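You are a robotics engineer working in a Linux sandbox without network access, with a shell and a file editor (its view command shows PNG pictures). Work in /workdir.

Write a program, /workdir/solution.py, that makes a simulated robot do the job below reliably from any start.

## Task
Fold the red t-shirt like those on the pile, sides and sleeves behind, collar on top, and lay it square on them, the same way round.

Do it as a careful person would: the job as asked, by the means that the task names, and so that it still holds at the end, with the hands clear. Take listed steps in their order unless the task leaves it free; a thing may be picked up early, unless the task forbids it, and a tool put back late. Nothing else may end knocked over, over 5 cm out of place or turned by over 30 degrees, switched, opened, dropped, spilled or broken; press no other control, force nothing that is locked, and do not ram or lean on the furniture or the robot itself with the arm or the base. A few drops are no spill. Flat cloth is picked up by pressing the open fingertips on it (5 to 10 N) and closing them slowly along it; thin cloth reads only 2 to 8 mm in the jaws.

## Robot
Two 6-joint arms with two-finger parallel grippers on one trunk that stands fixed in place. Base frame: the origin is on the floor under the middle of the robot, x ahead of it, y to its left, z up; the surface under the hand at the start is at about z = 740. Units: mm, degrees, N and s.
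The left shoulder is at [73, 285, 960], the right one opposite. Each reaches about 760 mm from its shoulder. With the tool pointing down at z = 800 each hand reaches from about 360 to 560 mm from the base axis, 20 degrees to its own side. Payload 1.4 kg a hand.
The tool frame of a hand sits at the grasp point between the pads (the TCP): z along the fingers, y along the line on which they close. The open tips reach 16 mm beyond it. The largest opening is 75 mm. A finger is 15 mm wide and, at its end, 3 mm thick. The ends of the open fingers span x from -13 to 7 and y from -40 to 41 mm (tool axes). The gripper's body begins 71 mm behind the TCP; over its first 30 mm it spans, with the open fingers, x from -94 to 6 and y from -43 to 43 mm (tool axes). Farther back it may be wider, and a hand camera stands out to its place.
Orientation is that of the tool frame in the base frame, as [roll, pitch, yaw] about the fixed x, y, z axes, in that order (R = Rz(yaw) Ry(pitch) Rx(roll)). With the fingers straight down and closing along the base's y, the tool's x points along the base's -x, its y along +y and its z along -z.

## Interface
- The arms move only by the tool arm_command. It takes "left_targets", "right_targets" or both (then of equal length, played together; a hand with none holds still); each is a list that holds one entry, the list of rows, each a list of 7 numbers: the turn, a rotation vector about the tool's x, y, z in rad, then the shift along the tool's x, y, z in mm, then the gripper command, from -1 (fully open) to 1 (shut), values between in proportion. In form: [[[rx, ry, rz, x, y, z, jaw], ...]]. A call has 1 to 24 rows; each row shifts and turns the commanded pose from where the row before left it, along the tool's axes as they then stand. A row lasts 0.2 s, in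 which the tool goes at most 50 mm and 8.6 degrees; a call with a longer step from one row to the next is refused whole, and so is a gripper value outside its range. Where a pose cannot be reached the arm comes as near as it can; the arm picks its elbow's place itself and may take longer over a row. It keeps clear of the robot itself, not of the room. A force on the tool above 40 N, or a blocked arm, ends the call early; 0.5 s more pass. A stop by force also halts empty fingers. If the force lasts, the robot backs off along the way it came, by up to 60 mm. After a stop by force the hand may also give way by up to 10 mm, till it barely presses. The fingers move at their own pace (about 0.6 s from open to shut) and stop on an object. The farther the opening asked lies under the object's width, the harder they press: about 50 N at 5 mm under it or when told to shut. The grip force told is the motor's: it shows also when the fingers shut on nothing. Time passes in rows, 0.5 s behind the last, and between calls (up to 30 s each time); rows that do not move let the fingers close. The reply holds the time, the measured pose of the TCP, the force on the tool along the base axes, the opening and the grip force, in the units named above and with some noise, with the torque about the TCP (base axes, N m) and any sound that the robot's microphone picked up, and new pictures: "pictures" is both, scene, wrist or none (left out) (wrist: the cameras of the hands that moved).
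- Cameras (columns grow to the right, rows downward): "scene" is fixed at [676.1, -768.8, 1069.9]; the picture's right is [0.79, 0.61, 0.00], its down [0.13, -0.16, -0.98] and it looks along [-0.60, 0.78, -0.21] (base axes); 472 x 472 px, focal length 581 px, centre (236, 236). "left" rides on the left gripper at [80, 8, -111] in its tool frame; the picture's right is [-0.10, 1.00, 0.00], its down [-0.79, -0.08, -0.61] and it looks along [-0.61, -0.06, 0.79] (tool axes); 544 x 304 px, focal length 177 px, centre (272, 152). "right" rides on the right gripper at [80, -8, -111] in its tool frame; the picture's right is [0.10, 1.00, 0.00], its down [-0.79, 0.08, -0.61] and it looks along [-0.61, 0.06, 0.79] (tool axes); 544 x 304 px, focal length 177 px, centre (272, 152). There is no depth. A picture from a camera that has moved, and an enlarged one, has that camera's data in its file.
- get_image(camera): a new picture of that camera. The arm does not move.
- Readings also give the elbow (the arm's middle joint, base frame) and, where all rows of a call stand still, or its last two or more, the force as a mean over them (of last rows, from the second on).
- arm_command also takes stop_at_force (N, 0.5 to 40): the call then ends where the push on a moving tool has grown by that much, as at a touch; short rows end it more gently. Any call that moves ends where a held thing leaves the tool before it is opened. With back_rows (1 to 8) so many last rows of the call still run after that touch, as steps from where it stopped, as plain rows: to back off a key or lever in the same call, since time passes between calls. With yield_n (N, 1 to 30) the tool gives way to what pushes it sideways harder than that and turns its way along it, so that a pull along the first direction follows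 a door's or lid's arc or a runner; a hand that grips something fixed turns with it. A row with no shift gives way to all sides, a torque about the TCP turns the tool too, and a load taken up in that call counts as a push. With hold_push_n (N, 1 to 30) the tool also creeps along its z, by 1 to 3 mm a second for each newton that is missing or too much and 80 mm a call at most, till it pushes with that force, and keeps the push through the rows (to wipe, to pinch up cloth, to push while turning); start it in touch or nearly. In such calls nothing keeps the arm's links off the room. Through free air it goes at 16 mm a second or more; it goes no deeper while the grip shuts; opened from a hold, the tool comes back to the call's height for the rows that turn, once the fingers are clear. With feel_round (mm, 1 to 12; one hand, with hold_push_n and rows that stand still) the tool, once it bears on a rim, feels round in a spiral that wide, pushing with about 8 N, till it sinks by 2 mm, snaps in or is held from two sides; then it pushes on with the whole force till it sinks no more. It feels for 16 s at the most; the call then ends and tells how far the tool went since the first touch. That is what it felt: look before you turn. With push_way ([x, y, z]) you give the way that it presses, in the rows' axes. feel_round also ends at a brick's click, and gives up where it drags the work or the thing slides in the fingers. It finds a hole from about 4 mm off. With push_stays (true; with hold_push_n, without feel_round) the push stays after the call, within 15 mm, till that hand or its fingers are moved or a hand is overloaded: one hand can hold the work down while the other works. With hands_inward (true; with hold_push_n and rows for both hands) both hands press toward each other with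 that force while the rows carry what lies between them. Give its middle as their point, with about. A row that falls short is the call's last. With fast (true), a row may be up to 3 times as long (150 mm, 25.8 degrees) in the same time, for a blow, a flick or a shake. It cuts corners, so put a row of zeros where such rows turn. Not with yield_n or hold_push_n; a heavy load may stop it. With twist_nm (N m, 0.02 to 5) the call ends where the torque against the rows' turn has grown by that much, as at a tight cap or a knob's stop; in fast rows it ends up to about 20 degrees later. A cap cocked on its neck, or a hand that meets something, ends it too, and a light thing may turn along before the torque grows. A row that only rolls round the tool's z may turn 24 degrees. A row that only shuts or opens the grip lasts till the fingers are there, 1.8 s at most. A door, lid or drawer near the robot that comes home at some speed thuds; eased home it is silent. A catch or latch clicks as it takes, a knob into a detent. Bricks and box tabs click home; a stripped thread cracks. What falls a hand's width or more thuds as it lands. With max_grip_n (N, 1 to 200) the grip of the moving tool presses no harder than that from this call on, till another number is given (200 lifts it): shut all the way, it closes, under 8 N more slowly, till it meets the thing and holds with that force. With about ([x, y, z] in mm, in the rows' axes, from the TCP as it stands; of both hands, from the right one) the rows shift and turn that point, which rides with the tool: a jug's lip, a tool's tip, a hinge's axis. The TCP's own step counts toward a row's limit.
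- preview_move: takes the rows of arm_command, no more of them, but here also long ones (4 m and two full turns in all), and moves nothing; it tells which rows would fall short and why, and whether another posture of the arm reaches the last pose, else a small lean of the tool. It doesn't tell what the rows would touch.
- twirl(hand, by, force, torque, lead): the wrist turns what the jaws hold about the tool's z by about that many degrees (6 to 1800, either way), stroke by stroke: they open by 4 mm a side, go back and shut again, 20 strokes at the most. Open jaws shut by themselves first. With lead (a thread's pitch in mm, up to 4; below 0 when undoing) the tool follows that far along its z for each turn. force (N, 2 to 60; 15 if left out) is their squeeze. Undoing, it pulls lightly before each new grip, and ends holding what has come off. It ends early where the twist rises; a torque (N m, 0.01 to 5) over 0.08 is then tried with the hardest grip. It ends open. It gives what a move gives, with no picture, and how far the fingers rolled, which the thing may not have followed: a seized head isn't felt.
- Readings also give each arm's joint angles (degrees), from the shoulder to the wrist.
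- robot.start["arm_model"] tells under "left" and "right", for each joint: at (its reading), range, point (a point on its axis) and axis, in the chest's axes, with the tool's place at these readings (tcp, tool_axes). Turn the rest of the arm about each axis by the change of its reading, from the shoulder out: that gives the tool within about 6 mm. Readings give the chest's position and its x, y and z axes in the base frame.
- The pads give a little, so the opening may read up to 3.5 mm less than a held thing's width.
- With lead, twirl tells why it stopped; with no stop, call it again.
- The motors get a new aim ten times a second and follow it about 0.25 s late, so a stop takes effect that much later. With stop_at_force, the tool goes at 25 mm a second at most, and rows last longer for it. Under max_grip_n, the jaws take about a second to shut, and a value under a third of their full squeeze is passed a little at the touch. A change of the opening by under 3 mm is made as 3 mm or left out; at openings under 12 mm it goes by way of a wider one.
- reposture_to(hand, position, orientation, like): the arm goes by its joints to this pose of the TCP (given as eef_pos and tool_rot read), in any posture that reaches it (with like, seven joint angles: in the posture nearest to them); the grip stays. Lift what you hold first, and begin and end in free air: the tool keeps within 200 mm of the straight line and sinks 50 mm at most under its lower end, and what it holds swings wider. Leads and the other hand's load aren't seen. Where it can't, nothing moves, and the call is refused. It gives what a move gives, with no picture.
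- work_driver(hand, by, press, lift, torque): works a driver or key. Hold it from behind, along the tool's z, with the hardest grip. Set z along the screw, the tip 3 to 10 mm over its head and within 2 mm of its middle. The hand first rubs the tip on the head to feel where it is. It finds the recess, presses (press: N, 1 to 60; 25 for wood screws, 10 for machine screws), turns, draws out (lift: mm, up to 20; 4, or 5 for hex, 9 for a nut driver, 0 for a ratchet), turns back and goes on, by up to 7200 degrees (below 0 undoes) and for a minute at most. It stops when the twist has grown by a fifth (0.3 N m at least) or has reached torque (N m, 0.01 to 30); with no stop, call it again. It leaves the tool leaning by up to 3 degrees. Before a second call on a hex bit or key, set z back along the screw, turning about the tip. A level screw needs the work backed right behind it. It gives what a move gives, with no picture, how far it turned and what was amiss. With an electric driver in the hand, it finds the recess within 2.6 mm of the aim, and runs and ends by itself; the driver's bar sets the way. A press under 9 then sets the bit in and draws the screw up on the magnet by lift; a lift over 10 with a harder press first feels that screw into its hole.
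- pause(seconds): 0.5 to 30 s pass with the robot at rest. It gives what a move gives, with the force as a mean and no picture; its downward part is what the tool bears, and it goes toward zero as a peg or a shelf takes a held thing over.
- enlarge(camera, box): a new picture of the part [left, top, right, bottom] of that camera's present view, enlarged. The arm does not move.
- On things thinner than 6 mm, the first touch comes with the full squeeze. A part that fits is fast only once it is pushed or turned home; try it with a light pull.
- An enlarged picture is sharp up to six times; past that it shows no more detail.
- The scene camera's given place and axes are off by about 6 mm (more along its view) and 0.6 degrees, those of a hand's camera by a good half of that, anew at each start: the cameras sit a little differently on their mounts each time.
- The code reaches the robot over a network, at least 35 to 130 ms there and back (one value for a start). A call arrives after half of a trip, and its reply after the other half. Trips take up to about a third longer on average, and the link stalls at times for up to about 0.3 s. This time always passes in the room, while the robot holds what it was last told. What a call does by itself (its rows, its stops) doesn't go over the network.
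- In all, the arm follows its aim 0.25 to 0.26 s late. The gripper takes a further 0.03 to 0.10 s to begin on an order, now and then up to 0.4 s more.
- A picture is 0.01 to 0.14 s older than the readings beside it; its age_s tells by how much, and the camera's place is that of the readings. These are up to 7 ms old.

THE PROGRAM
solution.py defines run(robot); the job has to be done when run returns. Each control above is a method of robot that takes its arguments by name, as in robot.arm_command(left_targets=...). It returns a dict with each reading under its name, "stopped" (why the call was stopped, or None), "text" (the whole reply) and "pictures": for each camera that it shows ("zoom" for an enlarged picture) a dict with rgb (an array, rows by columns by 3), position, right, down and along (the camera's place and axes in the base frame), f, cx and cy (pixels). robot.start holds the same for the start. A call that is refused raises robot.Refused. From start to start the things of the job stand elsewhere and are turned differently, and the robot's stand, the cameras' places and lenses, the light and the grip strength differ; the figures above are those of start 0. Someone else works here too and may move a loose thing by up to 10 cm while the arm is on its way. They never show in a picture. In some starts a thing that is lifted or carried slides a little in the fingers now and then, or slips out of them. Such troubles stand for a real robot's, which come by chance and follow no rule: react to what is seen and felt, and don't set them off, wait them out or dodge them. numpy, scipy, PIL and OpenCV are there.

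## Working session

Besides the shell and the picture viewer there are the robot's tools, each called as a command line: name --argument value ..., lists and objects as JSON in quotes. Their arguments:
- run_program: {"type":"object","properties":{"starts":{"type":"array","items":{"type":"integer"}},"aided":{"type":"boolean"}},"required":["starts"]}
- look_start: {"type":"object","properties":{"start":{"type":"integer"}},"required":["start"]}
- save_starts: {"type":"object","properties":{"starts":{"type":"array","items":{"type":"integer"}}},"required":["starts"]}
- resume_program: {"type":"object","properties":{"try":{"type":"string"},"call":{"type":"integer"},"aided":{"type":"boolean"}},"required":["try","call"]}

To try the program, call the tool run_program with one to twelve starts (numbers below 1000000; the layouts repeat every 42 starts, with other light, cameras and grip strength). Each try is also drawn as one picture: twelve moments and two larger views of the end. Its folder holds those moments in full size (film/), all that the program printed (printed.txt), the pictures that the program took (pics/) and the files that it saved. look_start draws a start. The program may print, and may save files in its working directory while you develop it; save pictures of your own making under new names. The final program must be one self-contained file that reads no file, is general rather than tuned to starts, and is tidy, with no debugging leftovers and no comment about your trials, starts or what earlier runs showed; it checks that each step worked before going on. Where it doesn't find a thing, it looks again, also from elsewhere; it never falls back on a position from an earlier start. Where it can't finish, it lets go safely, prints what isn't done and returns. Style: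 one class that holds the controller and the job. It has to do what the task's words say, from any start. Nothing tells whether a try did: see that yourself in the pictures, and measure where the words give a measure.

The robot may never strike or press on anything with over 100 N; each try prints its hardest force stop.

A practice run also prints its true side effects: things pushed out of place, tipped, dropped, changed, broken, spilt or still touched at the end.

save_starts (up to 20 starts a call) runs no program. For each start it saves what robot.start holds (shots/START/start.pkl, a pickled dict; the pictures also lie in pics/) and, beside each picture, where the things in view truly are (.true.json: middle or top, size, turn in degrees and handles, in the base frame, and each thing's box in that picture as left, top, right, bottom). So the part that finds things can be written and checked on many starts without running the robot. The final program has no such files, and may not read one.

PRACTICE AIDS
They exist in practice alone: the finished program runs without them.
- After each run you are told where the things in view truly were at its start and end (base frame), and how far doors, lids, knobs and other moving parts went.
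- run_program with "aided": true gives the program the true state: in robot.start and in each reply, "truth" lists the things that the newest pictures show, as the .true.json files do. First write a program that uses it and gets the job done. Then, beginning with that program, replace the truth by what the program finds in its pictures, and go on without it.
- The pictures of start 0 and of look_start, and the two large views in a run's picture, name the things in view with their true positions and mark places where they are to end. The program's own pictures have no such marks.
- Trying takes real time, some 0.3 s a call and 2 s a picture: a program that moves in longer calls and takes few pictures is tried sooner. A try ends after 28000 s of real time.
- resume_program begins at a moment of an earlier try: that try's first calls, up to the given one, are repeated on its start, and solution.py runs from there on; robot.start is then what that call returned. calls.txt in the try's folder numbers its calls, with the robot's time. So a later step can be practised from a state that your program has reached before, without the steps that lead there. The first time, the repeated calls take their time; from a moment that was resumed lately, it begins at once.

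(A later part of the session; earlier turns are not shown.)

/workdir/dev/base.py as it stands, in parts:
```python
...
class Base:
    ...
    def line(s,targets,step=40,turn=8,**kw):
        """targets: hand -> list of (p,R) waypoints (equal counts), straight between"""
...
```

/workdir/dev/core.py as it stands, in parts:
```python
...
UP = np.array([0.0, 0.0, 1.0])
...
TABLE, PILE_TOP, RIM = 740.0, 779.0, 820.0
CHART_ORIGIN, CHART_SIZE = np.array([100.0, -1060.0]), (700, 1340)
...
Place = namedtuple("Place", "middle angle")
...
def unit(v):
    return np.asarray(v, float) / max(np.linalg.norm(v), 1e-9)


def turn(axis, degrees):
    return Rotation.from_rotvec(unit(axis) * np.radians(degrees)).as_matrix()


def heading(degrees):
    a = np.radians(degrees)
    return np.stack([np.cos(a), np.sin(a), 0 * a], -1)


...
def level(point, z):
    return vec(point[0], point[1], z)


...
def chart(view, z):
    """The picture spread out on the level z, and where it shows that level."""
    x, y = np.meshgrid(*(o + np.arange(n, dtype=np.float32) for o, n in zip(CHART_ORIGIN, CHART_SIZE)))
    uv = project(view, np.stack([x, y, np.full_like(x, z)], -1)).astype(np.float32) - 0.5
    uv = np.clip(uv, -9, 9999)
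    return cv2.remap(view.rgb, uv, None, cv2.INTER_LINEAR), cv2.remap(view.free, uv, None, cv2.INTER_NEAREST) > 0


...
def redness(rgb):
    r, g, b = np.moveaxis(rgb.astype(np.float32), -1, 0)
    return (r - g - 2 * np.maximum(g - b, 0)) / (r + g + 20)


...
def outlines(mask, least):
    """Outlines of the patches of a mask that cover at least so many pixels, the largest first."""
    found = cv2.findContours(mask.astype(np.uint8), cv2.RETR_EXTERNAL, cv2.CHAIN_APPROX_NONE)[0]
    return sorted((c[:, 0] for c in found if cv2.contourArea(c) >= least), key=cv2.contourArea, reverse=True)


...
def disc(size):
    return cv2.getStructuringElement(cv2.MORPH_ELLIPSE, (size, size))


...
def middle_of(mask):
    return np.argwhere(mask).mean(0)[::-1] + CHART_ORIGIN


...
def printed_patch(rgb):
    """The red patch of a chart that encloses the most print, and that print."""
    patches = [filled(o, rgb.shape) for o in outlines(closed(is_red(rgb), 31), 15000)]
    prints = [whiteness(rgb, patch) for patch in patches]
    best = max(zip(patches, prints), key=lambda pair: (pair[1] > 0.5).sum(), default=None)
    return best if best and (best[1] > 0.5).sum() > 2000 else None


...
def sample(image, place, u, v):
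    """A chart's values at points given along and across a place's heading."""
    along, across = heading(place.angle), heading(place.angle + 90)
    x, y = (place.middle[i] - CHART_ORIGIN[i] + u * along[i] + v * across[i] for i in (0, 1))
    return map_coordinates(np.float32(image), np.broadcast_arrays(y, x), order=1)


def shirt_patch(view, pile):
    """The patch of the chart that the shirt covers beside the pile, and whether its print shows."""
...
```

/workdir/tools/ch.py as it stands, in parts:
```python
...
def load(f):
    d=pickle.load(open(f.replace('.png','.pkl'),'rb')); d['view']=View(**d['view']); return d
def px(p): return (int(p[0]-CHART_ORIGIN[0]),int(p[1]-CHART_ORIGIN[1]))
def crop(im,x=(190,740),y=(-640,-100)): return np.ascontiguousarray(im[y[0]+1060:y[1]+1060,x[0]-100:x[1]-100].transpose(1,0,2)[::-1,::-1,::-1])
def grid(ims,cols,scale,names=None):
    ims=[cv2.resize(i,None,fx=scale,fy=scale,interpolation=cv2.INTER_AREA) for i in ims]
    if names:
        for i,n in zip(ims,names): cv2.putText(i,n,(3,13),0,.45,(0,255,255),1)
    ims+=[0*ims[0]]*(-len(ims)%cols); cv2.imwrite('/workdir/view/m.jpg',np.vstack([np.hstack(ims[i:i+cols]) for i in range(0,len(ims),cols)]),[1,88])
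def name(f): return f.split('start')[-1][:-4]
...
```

```bash
cd /workdir; cat > /tmp/land.py <<'E'
import sys,glob; sys.path[:0]=['/workdir/dev','/workdir/tools']
from ch import *
ims=[];names=[]
for r in sorted(glob.glob('runs/027_start*')):
    fs=sorted(glob.glob(r+'/*_lower.pkl'))
    if len(fs)<6: continue
    for f in fs[4:6]:
        d=load(f); P=Place(*d['pile']); rgb,seen=chart(d['view'],PILE_TOP+8)
        u,v=np.meshgrid(np.arange(190,-160,-1.),np.arange(190,-190,-1.),indexing='ij')
        im=np.dstack([sample(rgb[...,k],P,u,v) for k in(2,1,0)]); im=np.ascontiguousarray(np.uint8(np.clip(im*1.3,0,255)))
        cv2.rectangle(im,(190-94,190-114),(190+94,190+114),(0,255,0),1)
        for c in d['things']['shirt']['own_corners'][:2]:
            l=(np.array(c)+d['off']-P.middle)@turn(UP,P.angle); cv2.circle(im,(int(190-l[1]),int(190-l[0])),3,(255,255,0),1)
        ims.append(im); names.append(name(f))
grid(ims,6,.68,names)
E
python3 /tmp/land.py; grep -h -E "^[0-9]+ lower (\[\[|[CSDT][0-9])" runs/023_start1{69,72,73,74,75}/log.txt | cut -c1-130
```

```text
281 lower [[26, 70, 399], [25, -70, 399]] [[90, 131, 53], [90, -49, 30], [72, -33, 308], [56, 6, 346], [-2, 4, 395]] [4.4, 3.6]
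284 lower C15
284 lower [[-144, 68, 193], [-145, -64, 196]] [[50, 128, -37], [54, -88, 17], [-104, -34, 96], [-116, 2, 130], [-174, 7, 189]] [4.
292 lower [[10, 67, 394], [9, -71, 397]] [[94, 111, 48], [74, -73, 27], [51, -36, 303], [27, -7, 342], [-21, 2, 388]] [4.4, 3.4]
294 lower S0
294 lower [[-141, 68, 194], [-139, -66, 194]] [[74, 100, -26], [42, -115, 1], [-97, -31, 98], [-120, -2, 135], [-168, 5, 186]] [4.
303 lower [[51, 69, 393], [51, -71, 396]] [[115, 116, 45], [120, -79, 29], [94, -34, 303], [66, -5, 343], [22, 4, 381]] [4.4, 3.4]
306 lower D45
306 lower [[-142, 69, 195], [-138, -65, 194]] [[43, 118, -37], [47, -130, -37], [-97, -30, 98], [-125, 2, 133], [-168, 7, 181]] [4
354 lower [[26, 67, 398], [24, -69, 397]] [[4, 116, 31], [33, -27, 38], [31, -15, 325], [35, 43, 249], [57, -16, 385]] [3.2, 7.6]
357 lower C15
357 lower [[-148, 70, 192], [-145, -66, 193]] [[-13, 105, -35], [2, -77, 19], [-134, -22, 115], [-149, 62, 45], [-110, -10, 165]] 
256 lower [[25, 69, 400], [29, -70, 399]] [[89, 81, 43], [80, -53, 39], [76, -45, 353], [70, -14, 340], [4, 11, 373]] [4.5, 5.1]
259 lower C15
259 lower [[-140, 69, 194], [-145, -62, 193]] [[53, 111, -37], [40, -97, 12], [-97, -39, 135], [-104, -10, 115], [-169, 19, 167]] 
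267 lower [[52, 68, 398], [53, -71, 400]] [[107, 79, 38], [111, -71, 40], [107, -15, 358], [89, -8, 328], [31, 9, 373]] [4.5, 4.8]
270 lower D45
270 lower [[-138, 69, 191], [-141, -64, 194]] [[87, 87, 4], [61, -120, -22], [-89, -16, 136], [-111, -5, 109], [-166, 16, 167]] [4
278 lower [[6, 70, 396], [7, -70, 400]] [[57, 77, 34], [67, -74, 40], [51, -10, 348], [26, -7, 322], [-16, 11, 372]] [4.5, 4.8]
281 lower S0
281 lower [[-140, 65, 195], [-141, -64, 193]] [[65, 70, 9], [38, -113, -25], [-94, -8, 134], [-116, -4, 108], [-167, 13, 166]] [4.
326 lower [[25, 66, 396], [24, -70, 396]] [[28, 86, 55], [4, -100, 41], [63, -34, 278], [39, 60, 254], [64, 1, 384]] [3.7, 6.7]
329 lower C15
329 lower [[-143, 70, 194], [-143, -65, 194]] [[-89, 123, -37], [-20, -92, 1], [-114, -43, 70], [-136, 93, 54], [-108, 8, 168]] [3
332 lower [[9, 68, 404], [12, -73, 396]] [[66, 41, 65], [62, -34, 41], [66, -53, 342], [9, 90, 404], [-1, -36, 370]] [4.5, 4.2]
334 lower S0
334 lower [[-145, 68, 192], [-142, -68, 193]] [[31, 95, 22], [58, -88, 8], [-92, -57, 117], [-139, 81, 185], [-164, -41, 165]] [4.
343 lower [[24, 69, 399], [21, -69, 399]] [[66, 29, 60], [84, -61, 38], [69, -39, 325], [26, 81, 390], [8, -35, 369]] [4.5, 4.2]
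346 lower C15
346 lower [[-146, 65, 192], [-141, -69, 194]] [[34, 101, 13], [55, -79, 11], [-102, -42, 103], [-139, 77, 182], [-163, -43, 165]] 
354 lower [[54, 66, 399], [54, -71, 398]] [[105, 17, 63], [117, -62, 37], [97, -30, 318], [57, 79, 390], [42, -37, 368]] [4.5, 3.9
358 lower D45
358 lower [[-142, 67, 194], [-142, -68, 191]] [[26, 138, -37], [65, -80, 17], [-106, -31, 97], [-136, 78, 184], [-161, -39, 162]] 
398 lower [[9, 67, 394], [7, -71, 397]] [[-19, 152, 82], [-28, -92, 43], [35, -99, 225], [47, 33, 338], [37, -63, 383]] [4.5, 4.5]
400 lower S0
400 lower [[-147, 65, 193], [-136, -66, 194]] [[-90, 145, -37], [-63, -99, -3], [-129, -103, 19], [-114, 39, 127], [-110, -59, 169
297 lower [[55, 68, 402], [52, -71, 401]] [[103, 97, 43], [114, -93, 34], [93, -7, 324], [108, -34, 337], [29, 21, 396]] [3.2, 4.0
301 lower D45
301 lower [[-145, 71, 191], [-141, -64, 193]] [[38, 147, -37], [66, -113, -36], [-118, -9, 102], [-96, -33, 109], [-163, 27, 198]]
309 lower [[8, 68, 395], [7, -70, 397]] [[55, 98, 35], [59, -113, 29], [18, -8, 311], [47, -27, 311], [-20, 24, 395]] [3.2, 4.0]
312 lower S0
312 lower [[-142, 68, 197], [-141, -65, 194]] [[8, 132, -37], [33, -101, -35], [-128, -7, 106], [-100, -28, 104], [-169, 26, 193]]
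320 lower [[23, 70, 398], [24, -70, 398]] [[65, 95, 37], [78, -103, 28], [35, -3, 312], [63, -25, 313], [-4, 24, 398]] [3.2, 4.0]
323 lower C15
323 lower [[-143, 66, 191], [-142, -66, 192]] [[9, 141, -37], [44, -105, -37], [-137, -8, 100], [-111, -31, 97], [-172, 25, 189]] 
366 lower [[52, 68, 397], [56, -69, 396]] [[-21, 96, 30], [69, -99, 31], [51, 6, 320], [67, 52, 244], [92, -20, 362]] [2.0, 6.0]
369 lower D45
369 lower [[-144, 69, 196], [-143, -65, 194]] [[-18, 92, -7], [-25, -93, -37], [-151, 7, 116], [-140, 59, 44], [-107, -16, 150]] [
260 lower [[25, 69, 402], [23, -71, 401]] [[77, 74, 39], [52, -24, 44], [49, 3, 323], [77, -13, 320], [-10, 13, 390]] [6.6, 4.3]
263 lower C15
263 lower [[-145, 70, 192], [-144, -61, 195]] [[63, 83, 4], [49, -37, 15], [-120, 8, 106], [-93, -6, 100], [-179, 21, 185]] [6.6, 
272 lower [[24, 65, 398], [26, -72, 401]] [[80, 42, 37], [60, -38, 46], [48, -8, 320], [70, -19, 321], [-7, 12, 384]] [6.3, 4.3]
275 lower T15
275 lower [[-144, 67, 194], [-139, -67, 193]] [[65, 61, 4], [41, -52, 19], [-116, -1, 107], [-96, -12, 107], [-171, 17, 184]] [6.3
283 lower [[11, 69, 398], [7, -70, 398]] [[61, 57, 32], [38, -33, 39], [28, -10, 312], [44, -17, 311], [-25, 16, 389]] [6.3, 4.3]
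286 lower S0
286 lower [[-143, 65, 192], [-137, -67, 195]] [[62, 67, 5], [40, -61, 16], [-115, -9, 103], [-98, -11, 98], [-176, 15, 181]] [6.3,
325 lower [[25, 67, 399], [21, -70, 399]] [[-29, 67, 16], [21, -87, 41], [52, -53, 269], [32, 53, 224], [56, -16, 373]] [1.7, 3.3]
328 lower C15
328 lower [[-146, 68, 190], [-141, -64, 193]] [[-30, 79, 4], [2, -95, 3], [-116, -65, 60], [-145, 53, 27], [-110, -8, 153]] [1.7, 
```

View /workdir/view/m.jpg

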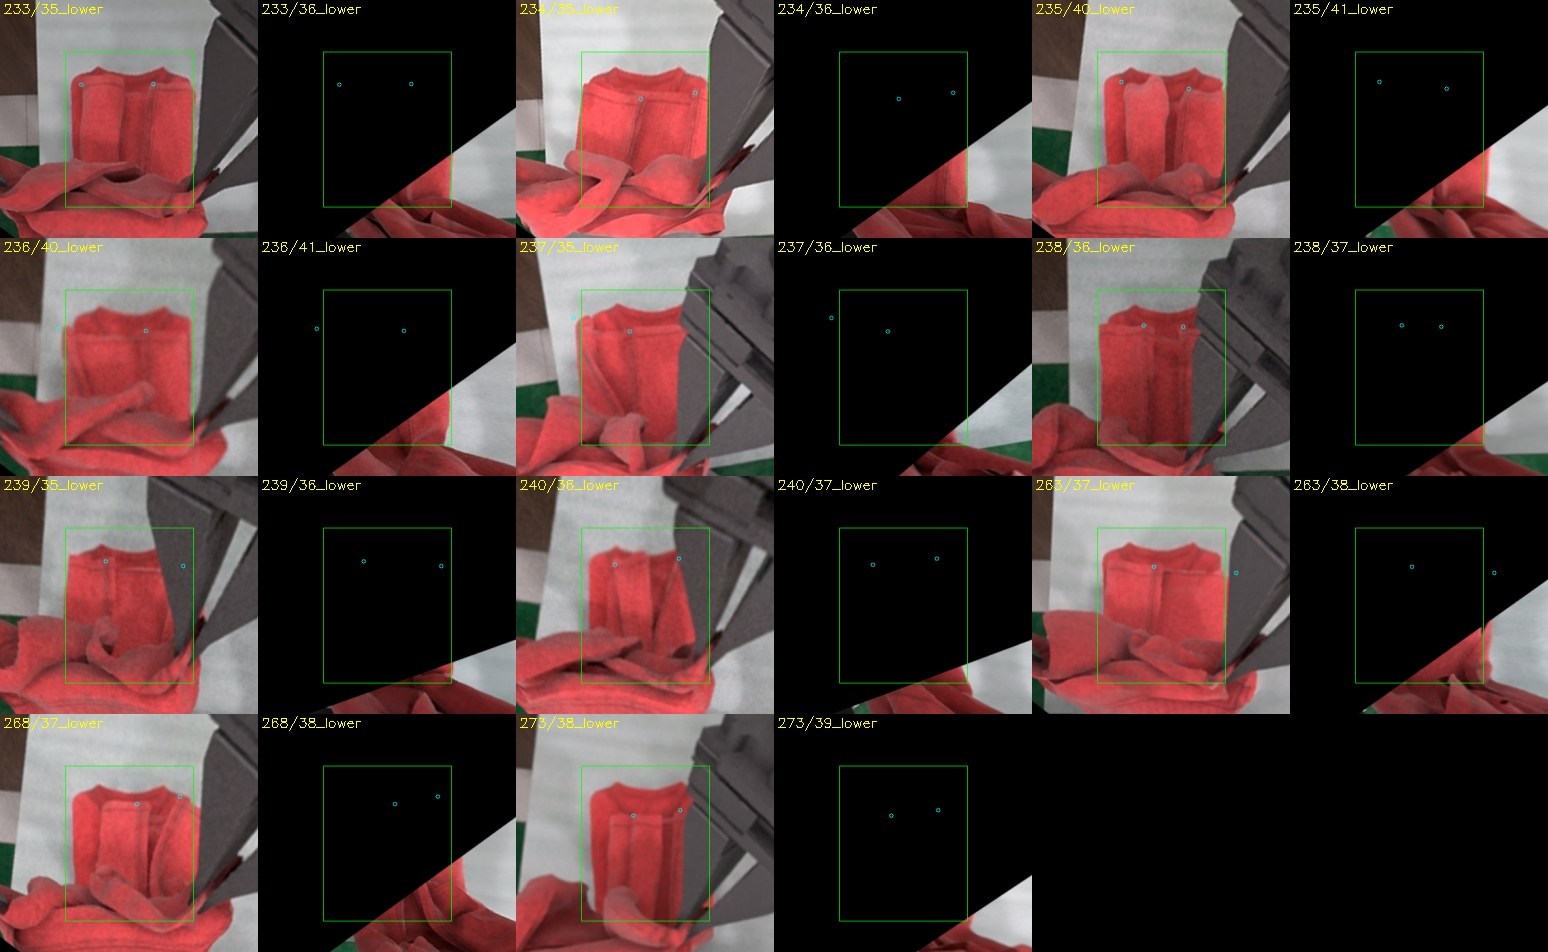

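```bash
cd /workdir; cat > /tmp/lobe.py <<'E'
import sys,glob; sys.path[:0]=['/workdir/dev','/workdir/tools']
from ch import *
def corner_spot(patch, toward):
    body=cv2.distanceTransform(np.uint8(patch),cv2.DIST_L2,5)
    jut=cv2.distanceTransform(np.uint8(body<min(60,.8*body.max())),cv2.DIST_L2,5)
    border=outlines(patch,0)[0]
    corner=border[np.argmax(border@heading(toward)[:2]+1.5*jut[border[:,1],border[:,0]])]
    inside=np.argwhere(patch)[:,::-1]
    inward=unit(inside[np.linalg.norm(inside-corner,axis=1)<70].mean(0)-corner)
    return corner+CHART_ORIGIN+34*inward, corner+CHART_ORIGIN
ims=[];names=[]
fs=[f for f in sorted(glob.glob('runs/027_*/*_regrip.pkl'))]+[sorted(glob.glob('runs/027_start%d/*_%s.pkl'%a))[0] for a in((233,'first'),(233,'shaken'),(233,'strip'))]
for f in fs:
    d=load(f); P=Place(*d['pile']); patch,_=shirt_patch(d['view'],P)
    if patch is None: continue
    rgb=chart(d['view'],TABLE+4)[0]
    for t,col in((-110,(0,255,0)),(60,(0,255,255)),(-165,(255,255,0))):
        p,c=corner_spot(patch,t); cv2.line(rgb,px(p),px(c),col,3); cv2.circle(rgb,px(p),7,col,-1)
    for i,c in enumerate(d['things']['shirt']['own_corners']): cv2.circle(rgb,px(np.array(c)+d['off']),5,[(0,0,0),(90,90,90),(0,0,255),(255,0,255)][i],-1)
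    ims.append(crop(rgb,(170,740),(-660,-40))); names.append(name(f))
grid(ims,6,.42,names)
E
python3 /tmp/lobe.py
```

```text
(no output)
```

View /workdir/view/m.jpg

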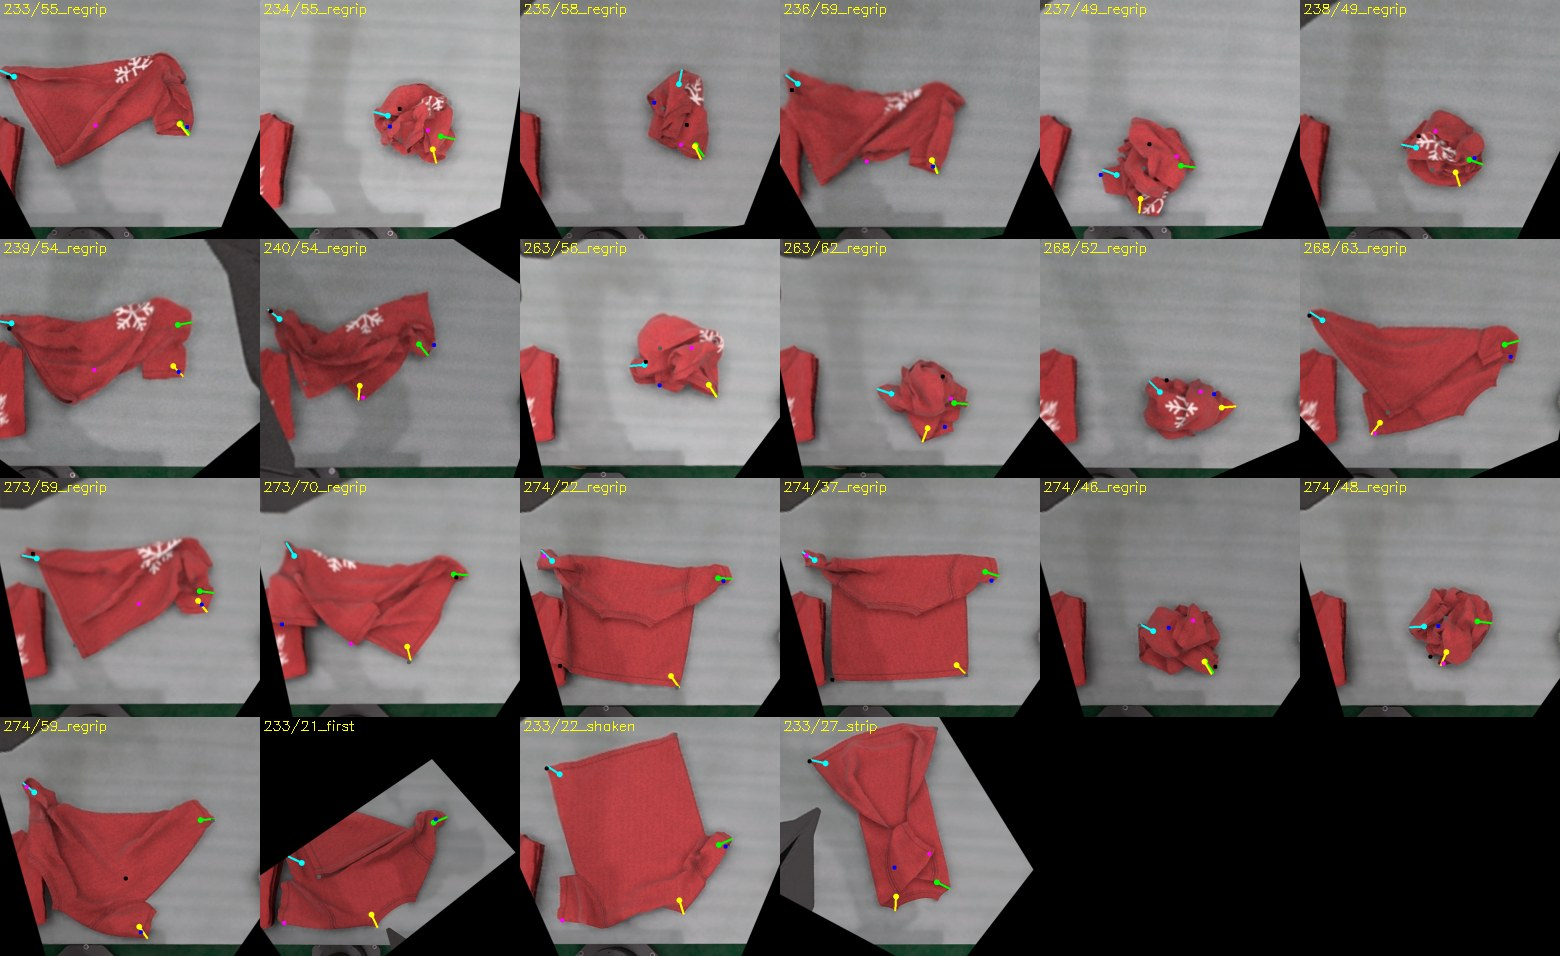

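```bash
cd /workdir; cat > /tmp/col.py <<'E'
import sys,glob; sys.path[:0]=['/workdir/dev','/workdir/tools']
from ch import *
out=[]; ims=[]; names=[]
for r in sorted(glob.glob('runs/02[2347]_*')):
    e=sorted(glob.glob(r+'/*_end.pkl'))
    if not e or '157' in r: continue
    d=load(e[0]); P=Place(*d['pile']); rgb=chart(d['view'],PILE_TOP+25)[0]; patch,white=printed_patch(rgb)
    M=Place(level(middle_of(white>.5),0),P.angle); mk=((M.middle-P.middle)@turn(UP,P.angle))[:2]
    light=np.log(cv2.GaussianBlur(rgb.astype(np.float32).sum(2),(0,0),1.5)+1)
    u,v=np.arange(55.,150)[::-1,None],np.arange(90.,-90,-1)
    L=sample(light,M,u,v); red=sample(cv2.erode(np.uint8(redness(rgb)>.27),disc(7)),M,u,v)>.99
    g=np.zeros_like(L); g[:-5]=(L[:-5]-L[5:])*(red[:-5]&red[5:])
    z=(u[:,0]>66)&(u[:,0]<104); a=abs(g[z][:,15:-15])
    o=(outlines(patch,0)[0]+CHART_ORIGIN-P.middle[:2])@turn(UP,P.angle)[:2,:2]
    out.append((np.percentile(a,97),a.mean()*10,r[-3:],mk.round(),o.min(0).round(),o.max(0).round(),int((white>.5).sum())))
for o in sorted(out): print('%.2f %.2f'%o[:2],*o[2:])
E
python3 /tmp/col.py
```

```text
0.05 0.10 167 [26. 16.] [-110.  -98.] [145. 100.] 4263
0.08 0.22 164 [-40.   3.] [ -99. -115.] [136. 106.] 4127
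0.08 0.24 189 [-34.  -7.] [-122. -126.] [112.  93.] 4307
0.08 0.24 158 [-30.   3.] [-108.  -97.] [137. 100.] 4637
0.08 0.26 273 [-20.  -7.] [-126. -100.] [124.  84.] 4456
0.09 0.23 166 [-23.   2.] [-111. -121.] [134. 109.] 4751
0.09 0.25 237 [ 5. -0.] [-113.  -96.] [130. 106.] 4473
0.09 0.27 163 [-32.   2.] [-109. -122.] [123.  96.] 4049
0.09 0.24 159 [-5. -4.] [-110. -114.] [141.  97.] 4444
0.09 0.26 180 [-31.  19.] [-126. -106.] [114.  95.] 4136
0.10 0.28 174 [-25. -11.] [-134. -114.] [114. 152.] 4345
0.11 0.29 233 [-20.   7.] [-110.  -92.] [132.  93.] 4276
0.11 0.29 240 [-30.  -3.] [-118. -102.] [121.  95.] 4411
0.11 0.30 184 [-17.  22.] [-113. -103.] [117. 126.] 4324
0.11 0.34 172 [-26.  -1.] [-125. -123.] [122. 109.] 3915
0.11 0.31 236 [-1.  7.] [-110.  -90.] [137. 114.] 4192
0.11 0.38 190 [-9.  4.] [-118. -102.] [136.  97.] 3748
0.12 0.34 171 [-35.  14.] [-130.  -96.] [117. 103.] 3599
0.12 0.35 165 [-31.   6.] [-112. -113.] [131.  97.] 4098
0.12 0.29 198 [-24.  -6.] [-119. -100.] [126.  89.] 4381
0.12 0.38 183 [-23.   4.] [-125.  -84.] [127. 104.] 3877
0.13 0.28 238 [-11.   5.] [-109.  -96.] [130.  99.] 4232
0.13 0.34 221 [-25. -22.] [-124. -109.] [115. 123.] 3718
0.13 0.34 219 [-26.   3.] [-121. -119.] [123.  94.] 4087
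0.13 0.30 268 [-25. -23.] [-121. -116.] [120.  89.] 3858
0.13 0.37 218 [-21.  -3.] [-117.  -94.] [127. 111.] 4050
0.13 0.37 182 [-30. -21.] [-133.  -99.] [107. 151.] 3609
0.14 0.36 175 [-29.  -6.] [-127. -108.] [114.  85.] 4389
0.14 0.32 177 [-22.  -1.] [-118.  -90.] [120.  98.] 4329
0.14 0.39 178 [-18.  14.] [-112.  -92.] [130. 118.] 3591
0.14 0.44 239 [4. 6.] [-104. -104.] [144. 104.] 4198
0.15 0.41 169 [-29.  -7.] [-116. -118.] [120. 120.] 3979
0.16 0.36 170 [-33.  -5.] [-122. -108.] [118.  88.] 4306
0.17 0.43 215 [-13.   7.] [-123. -113.] [127. 108.] 3627
0.17 0.43 168 [-13.  -4.] [-107. -108.] [129.  90.] 4439
0.18 0.38 173 [-13. -30.] [-120. -111.] [134. 133.] 3674
0.18 0.40 235 [-44.   8.] [-119.  -95.] [112.  87.] 4700
0.24 0.75 263 [-9.  4.] [-111. -105.] [114. 100.] 4269
0.27 0.56 234 [ 9. 20.] [-111.  -96.] [128. 118.] 3853
0.29 0.62 179 [-1. -3.] [-119. -104.] [118. 112.] 3894
```

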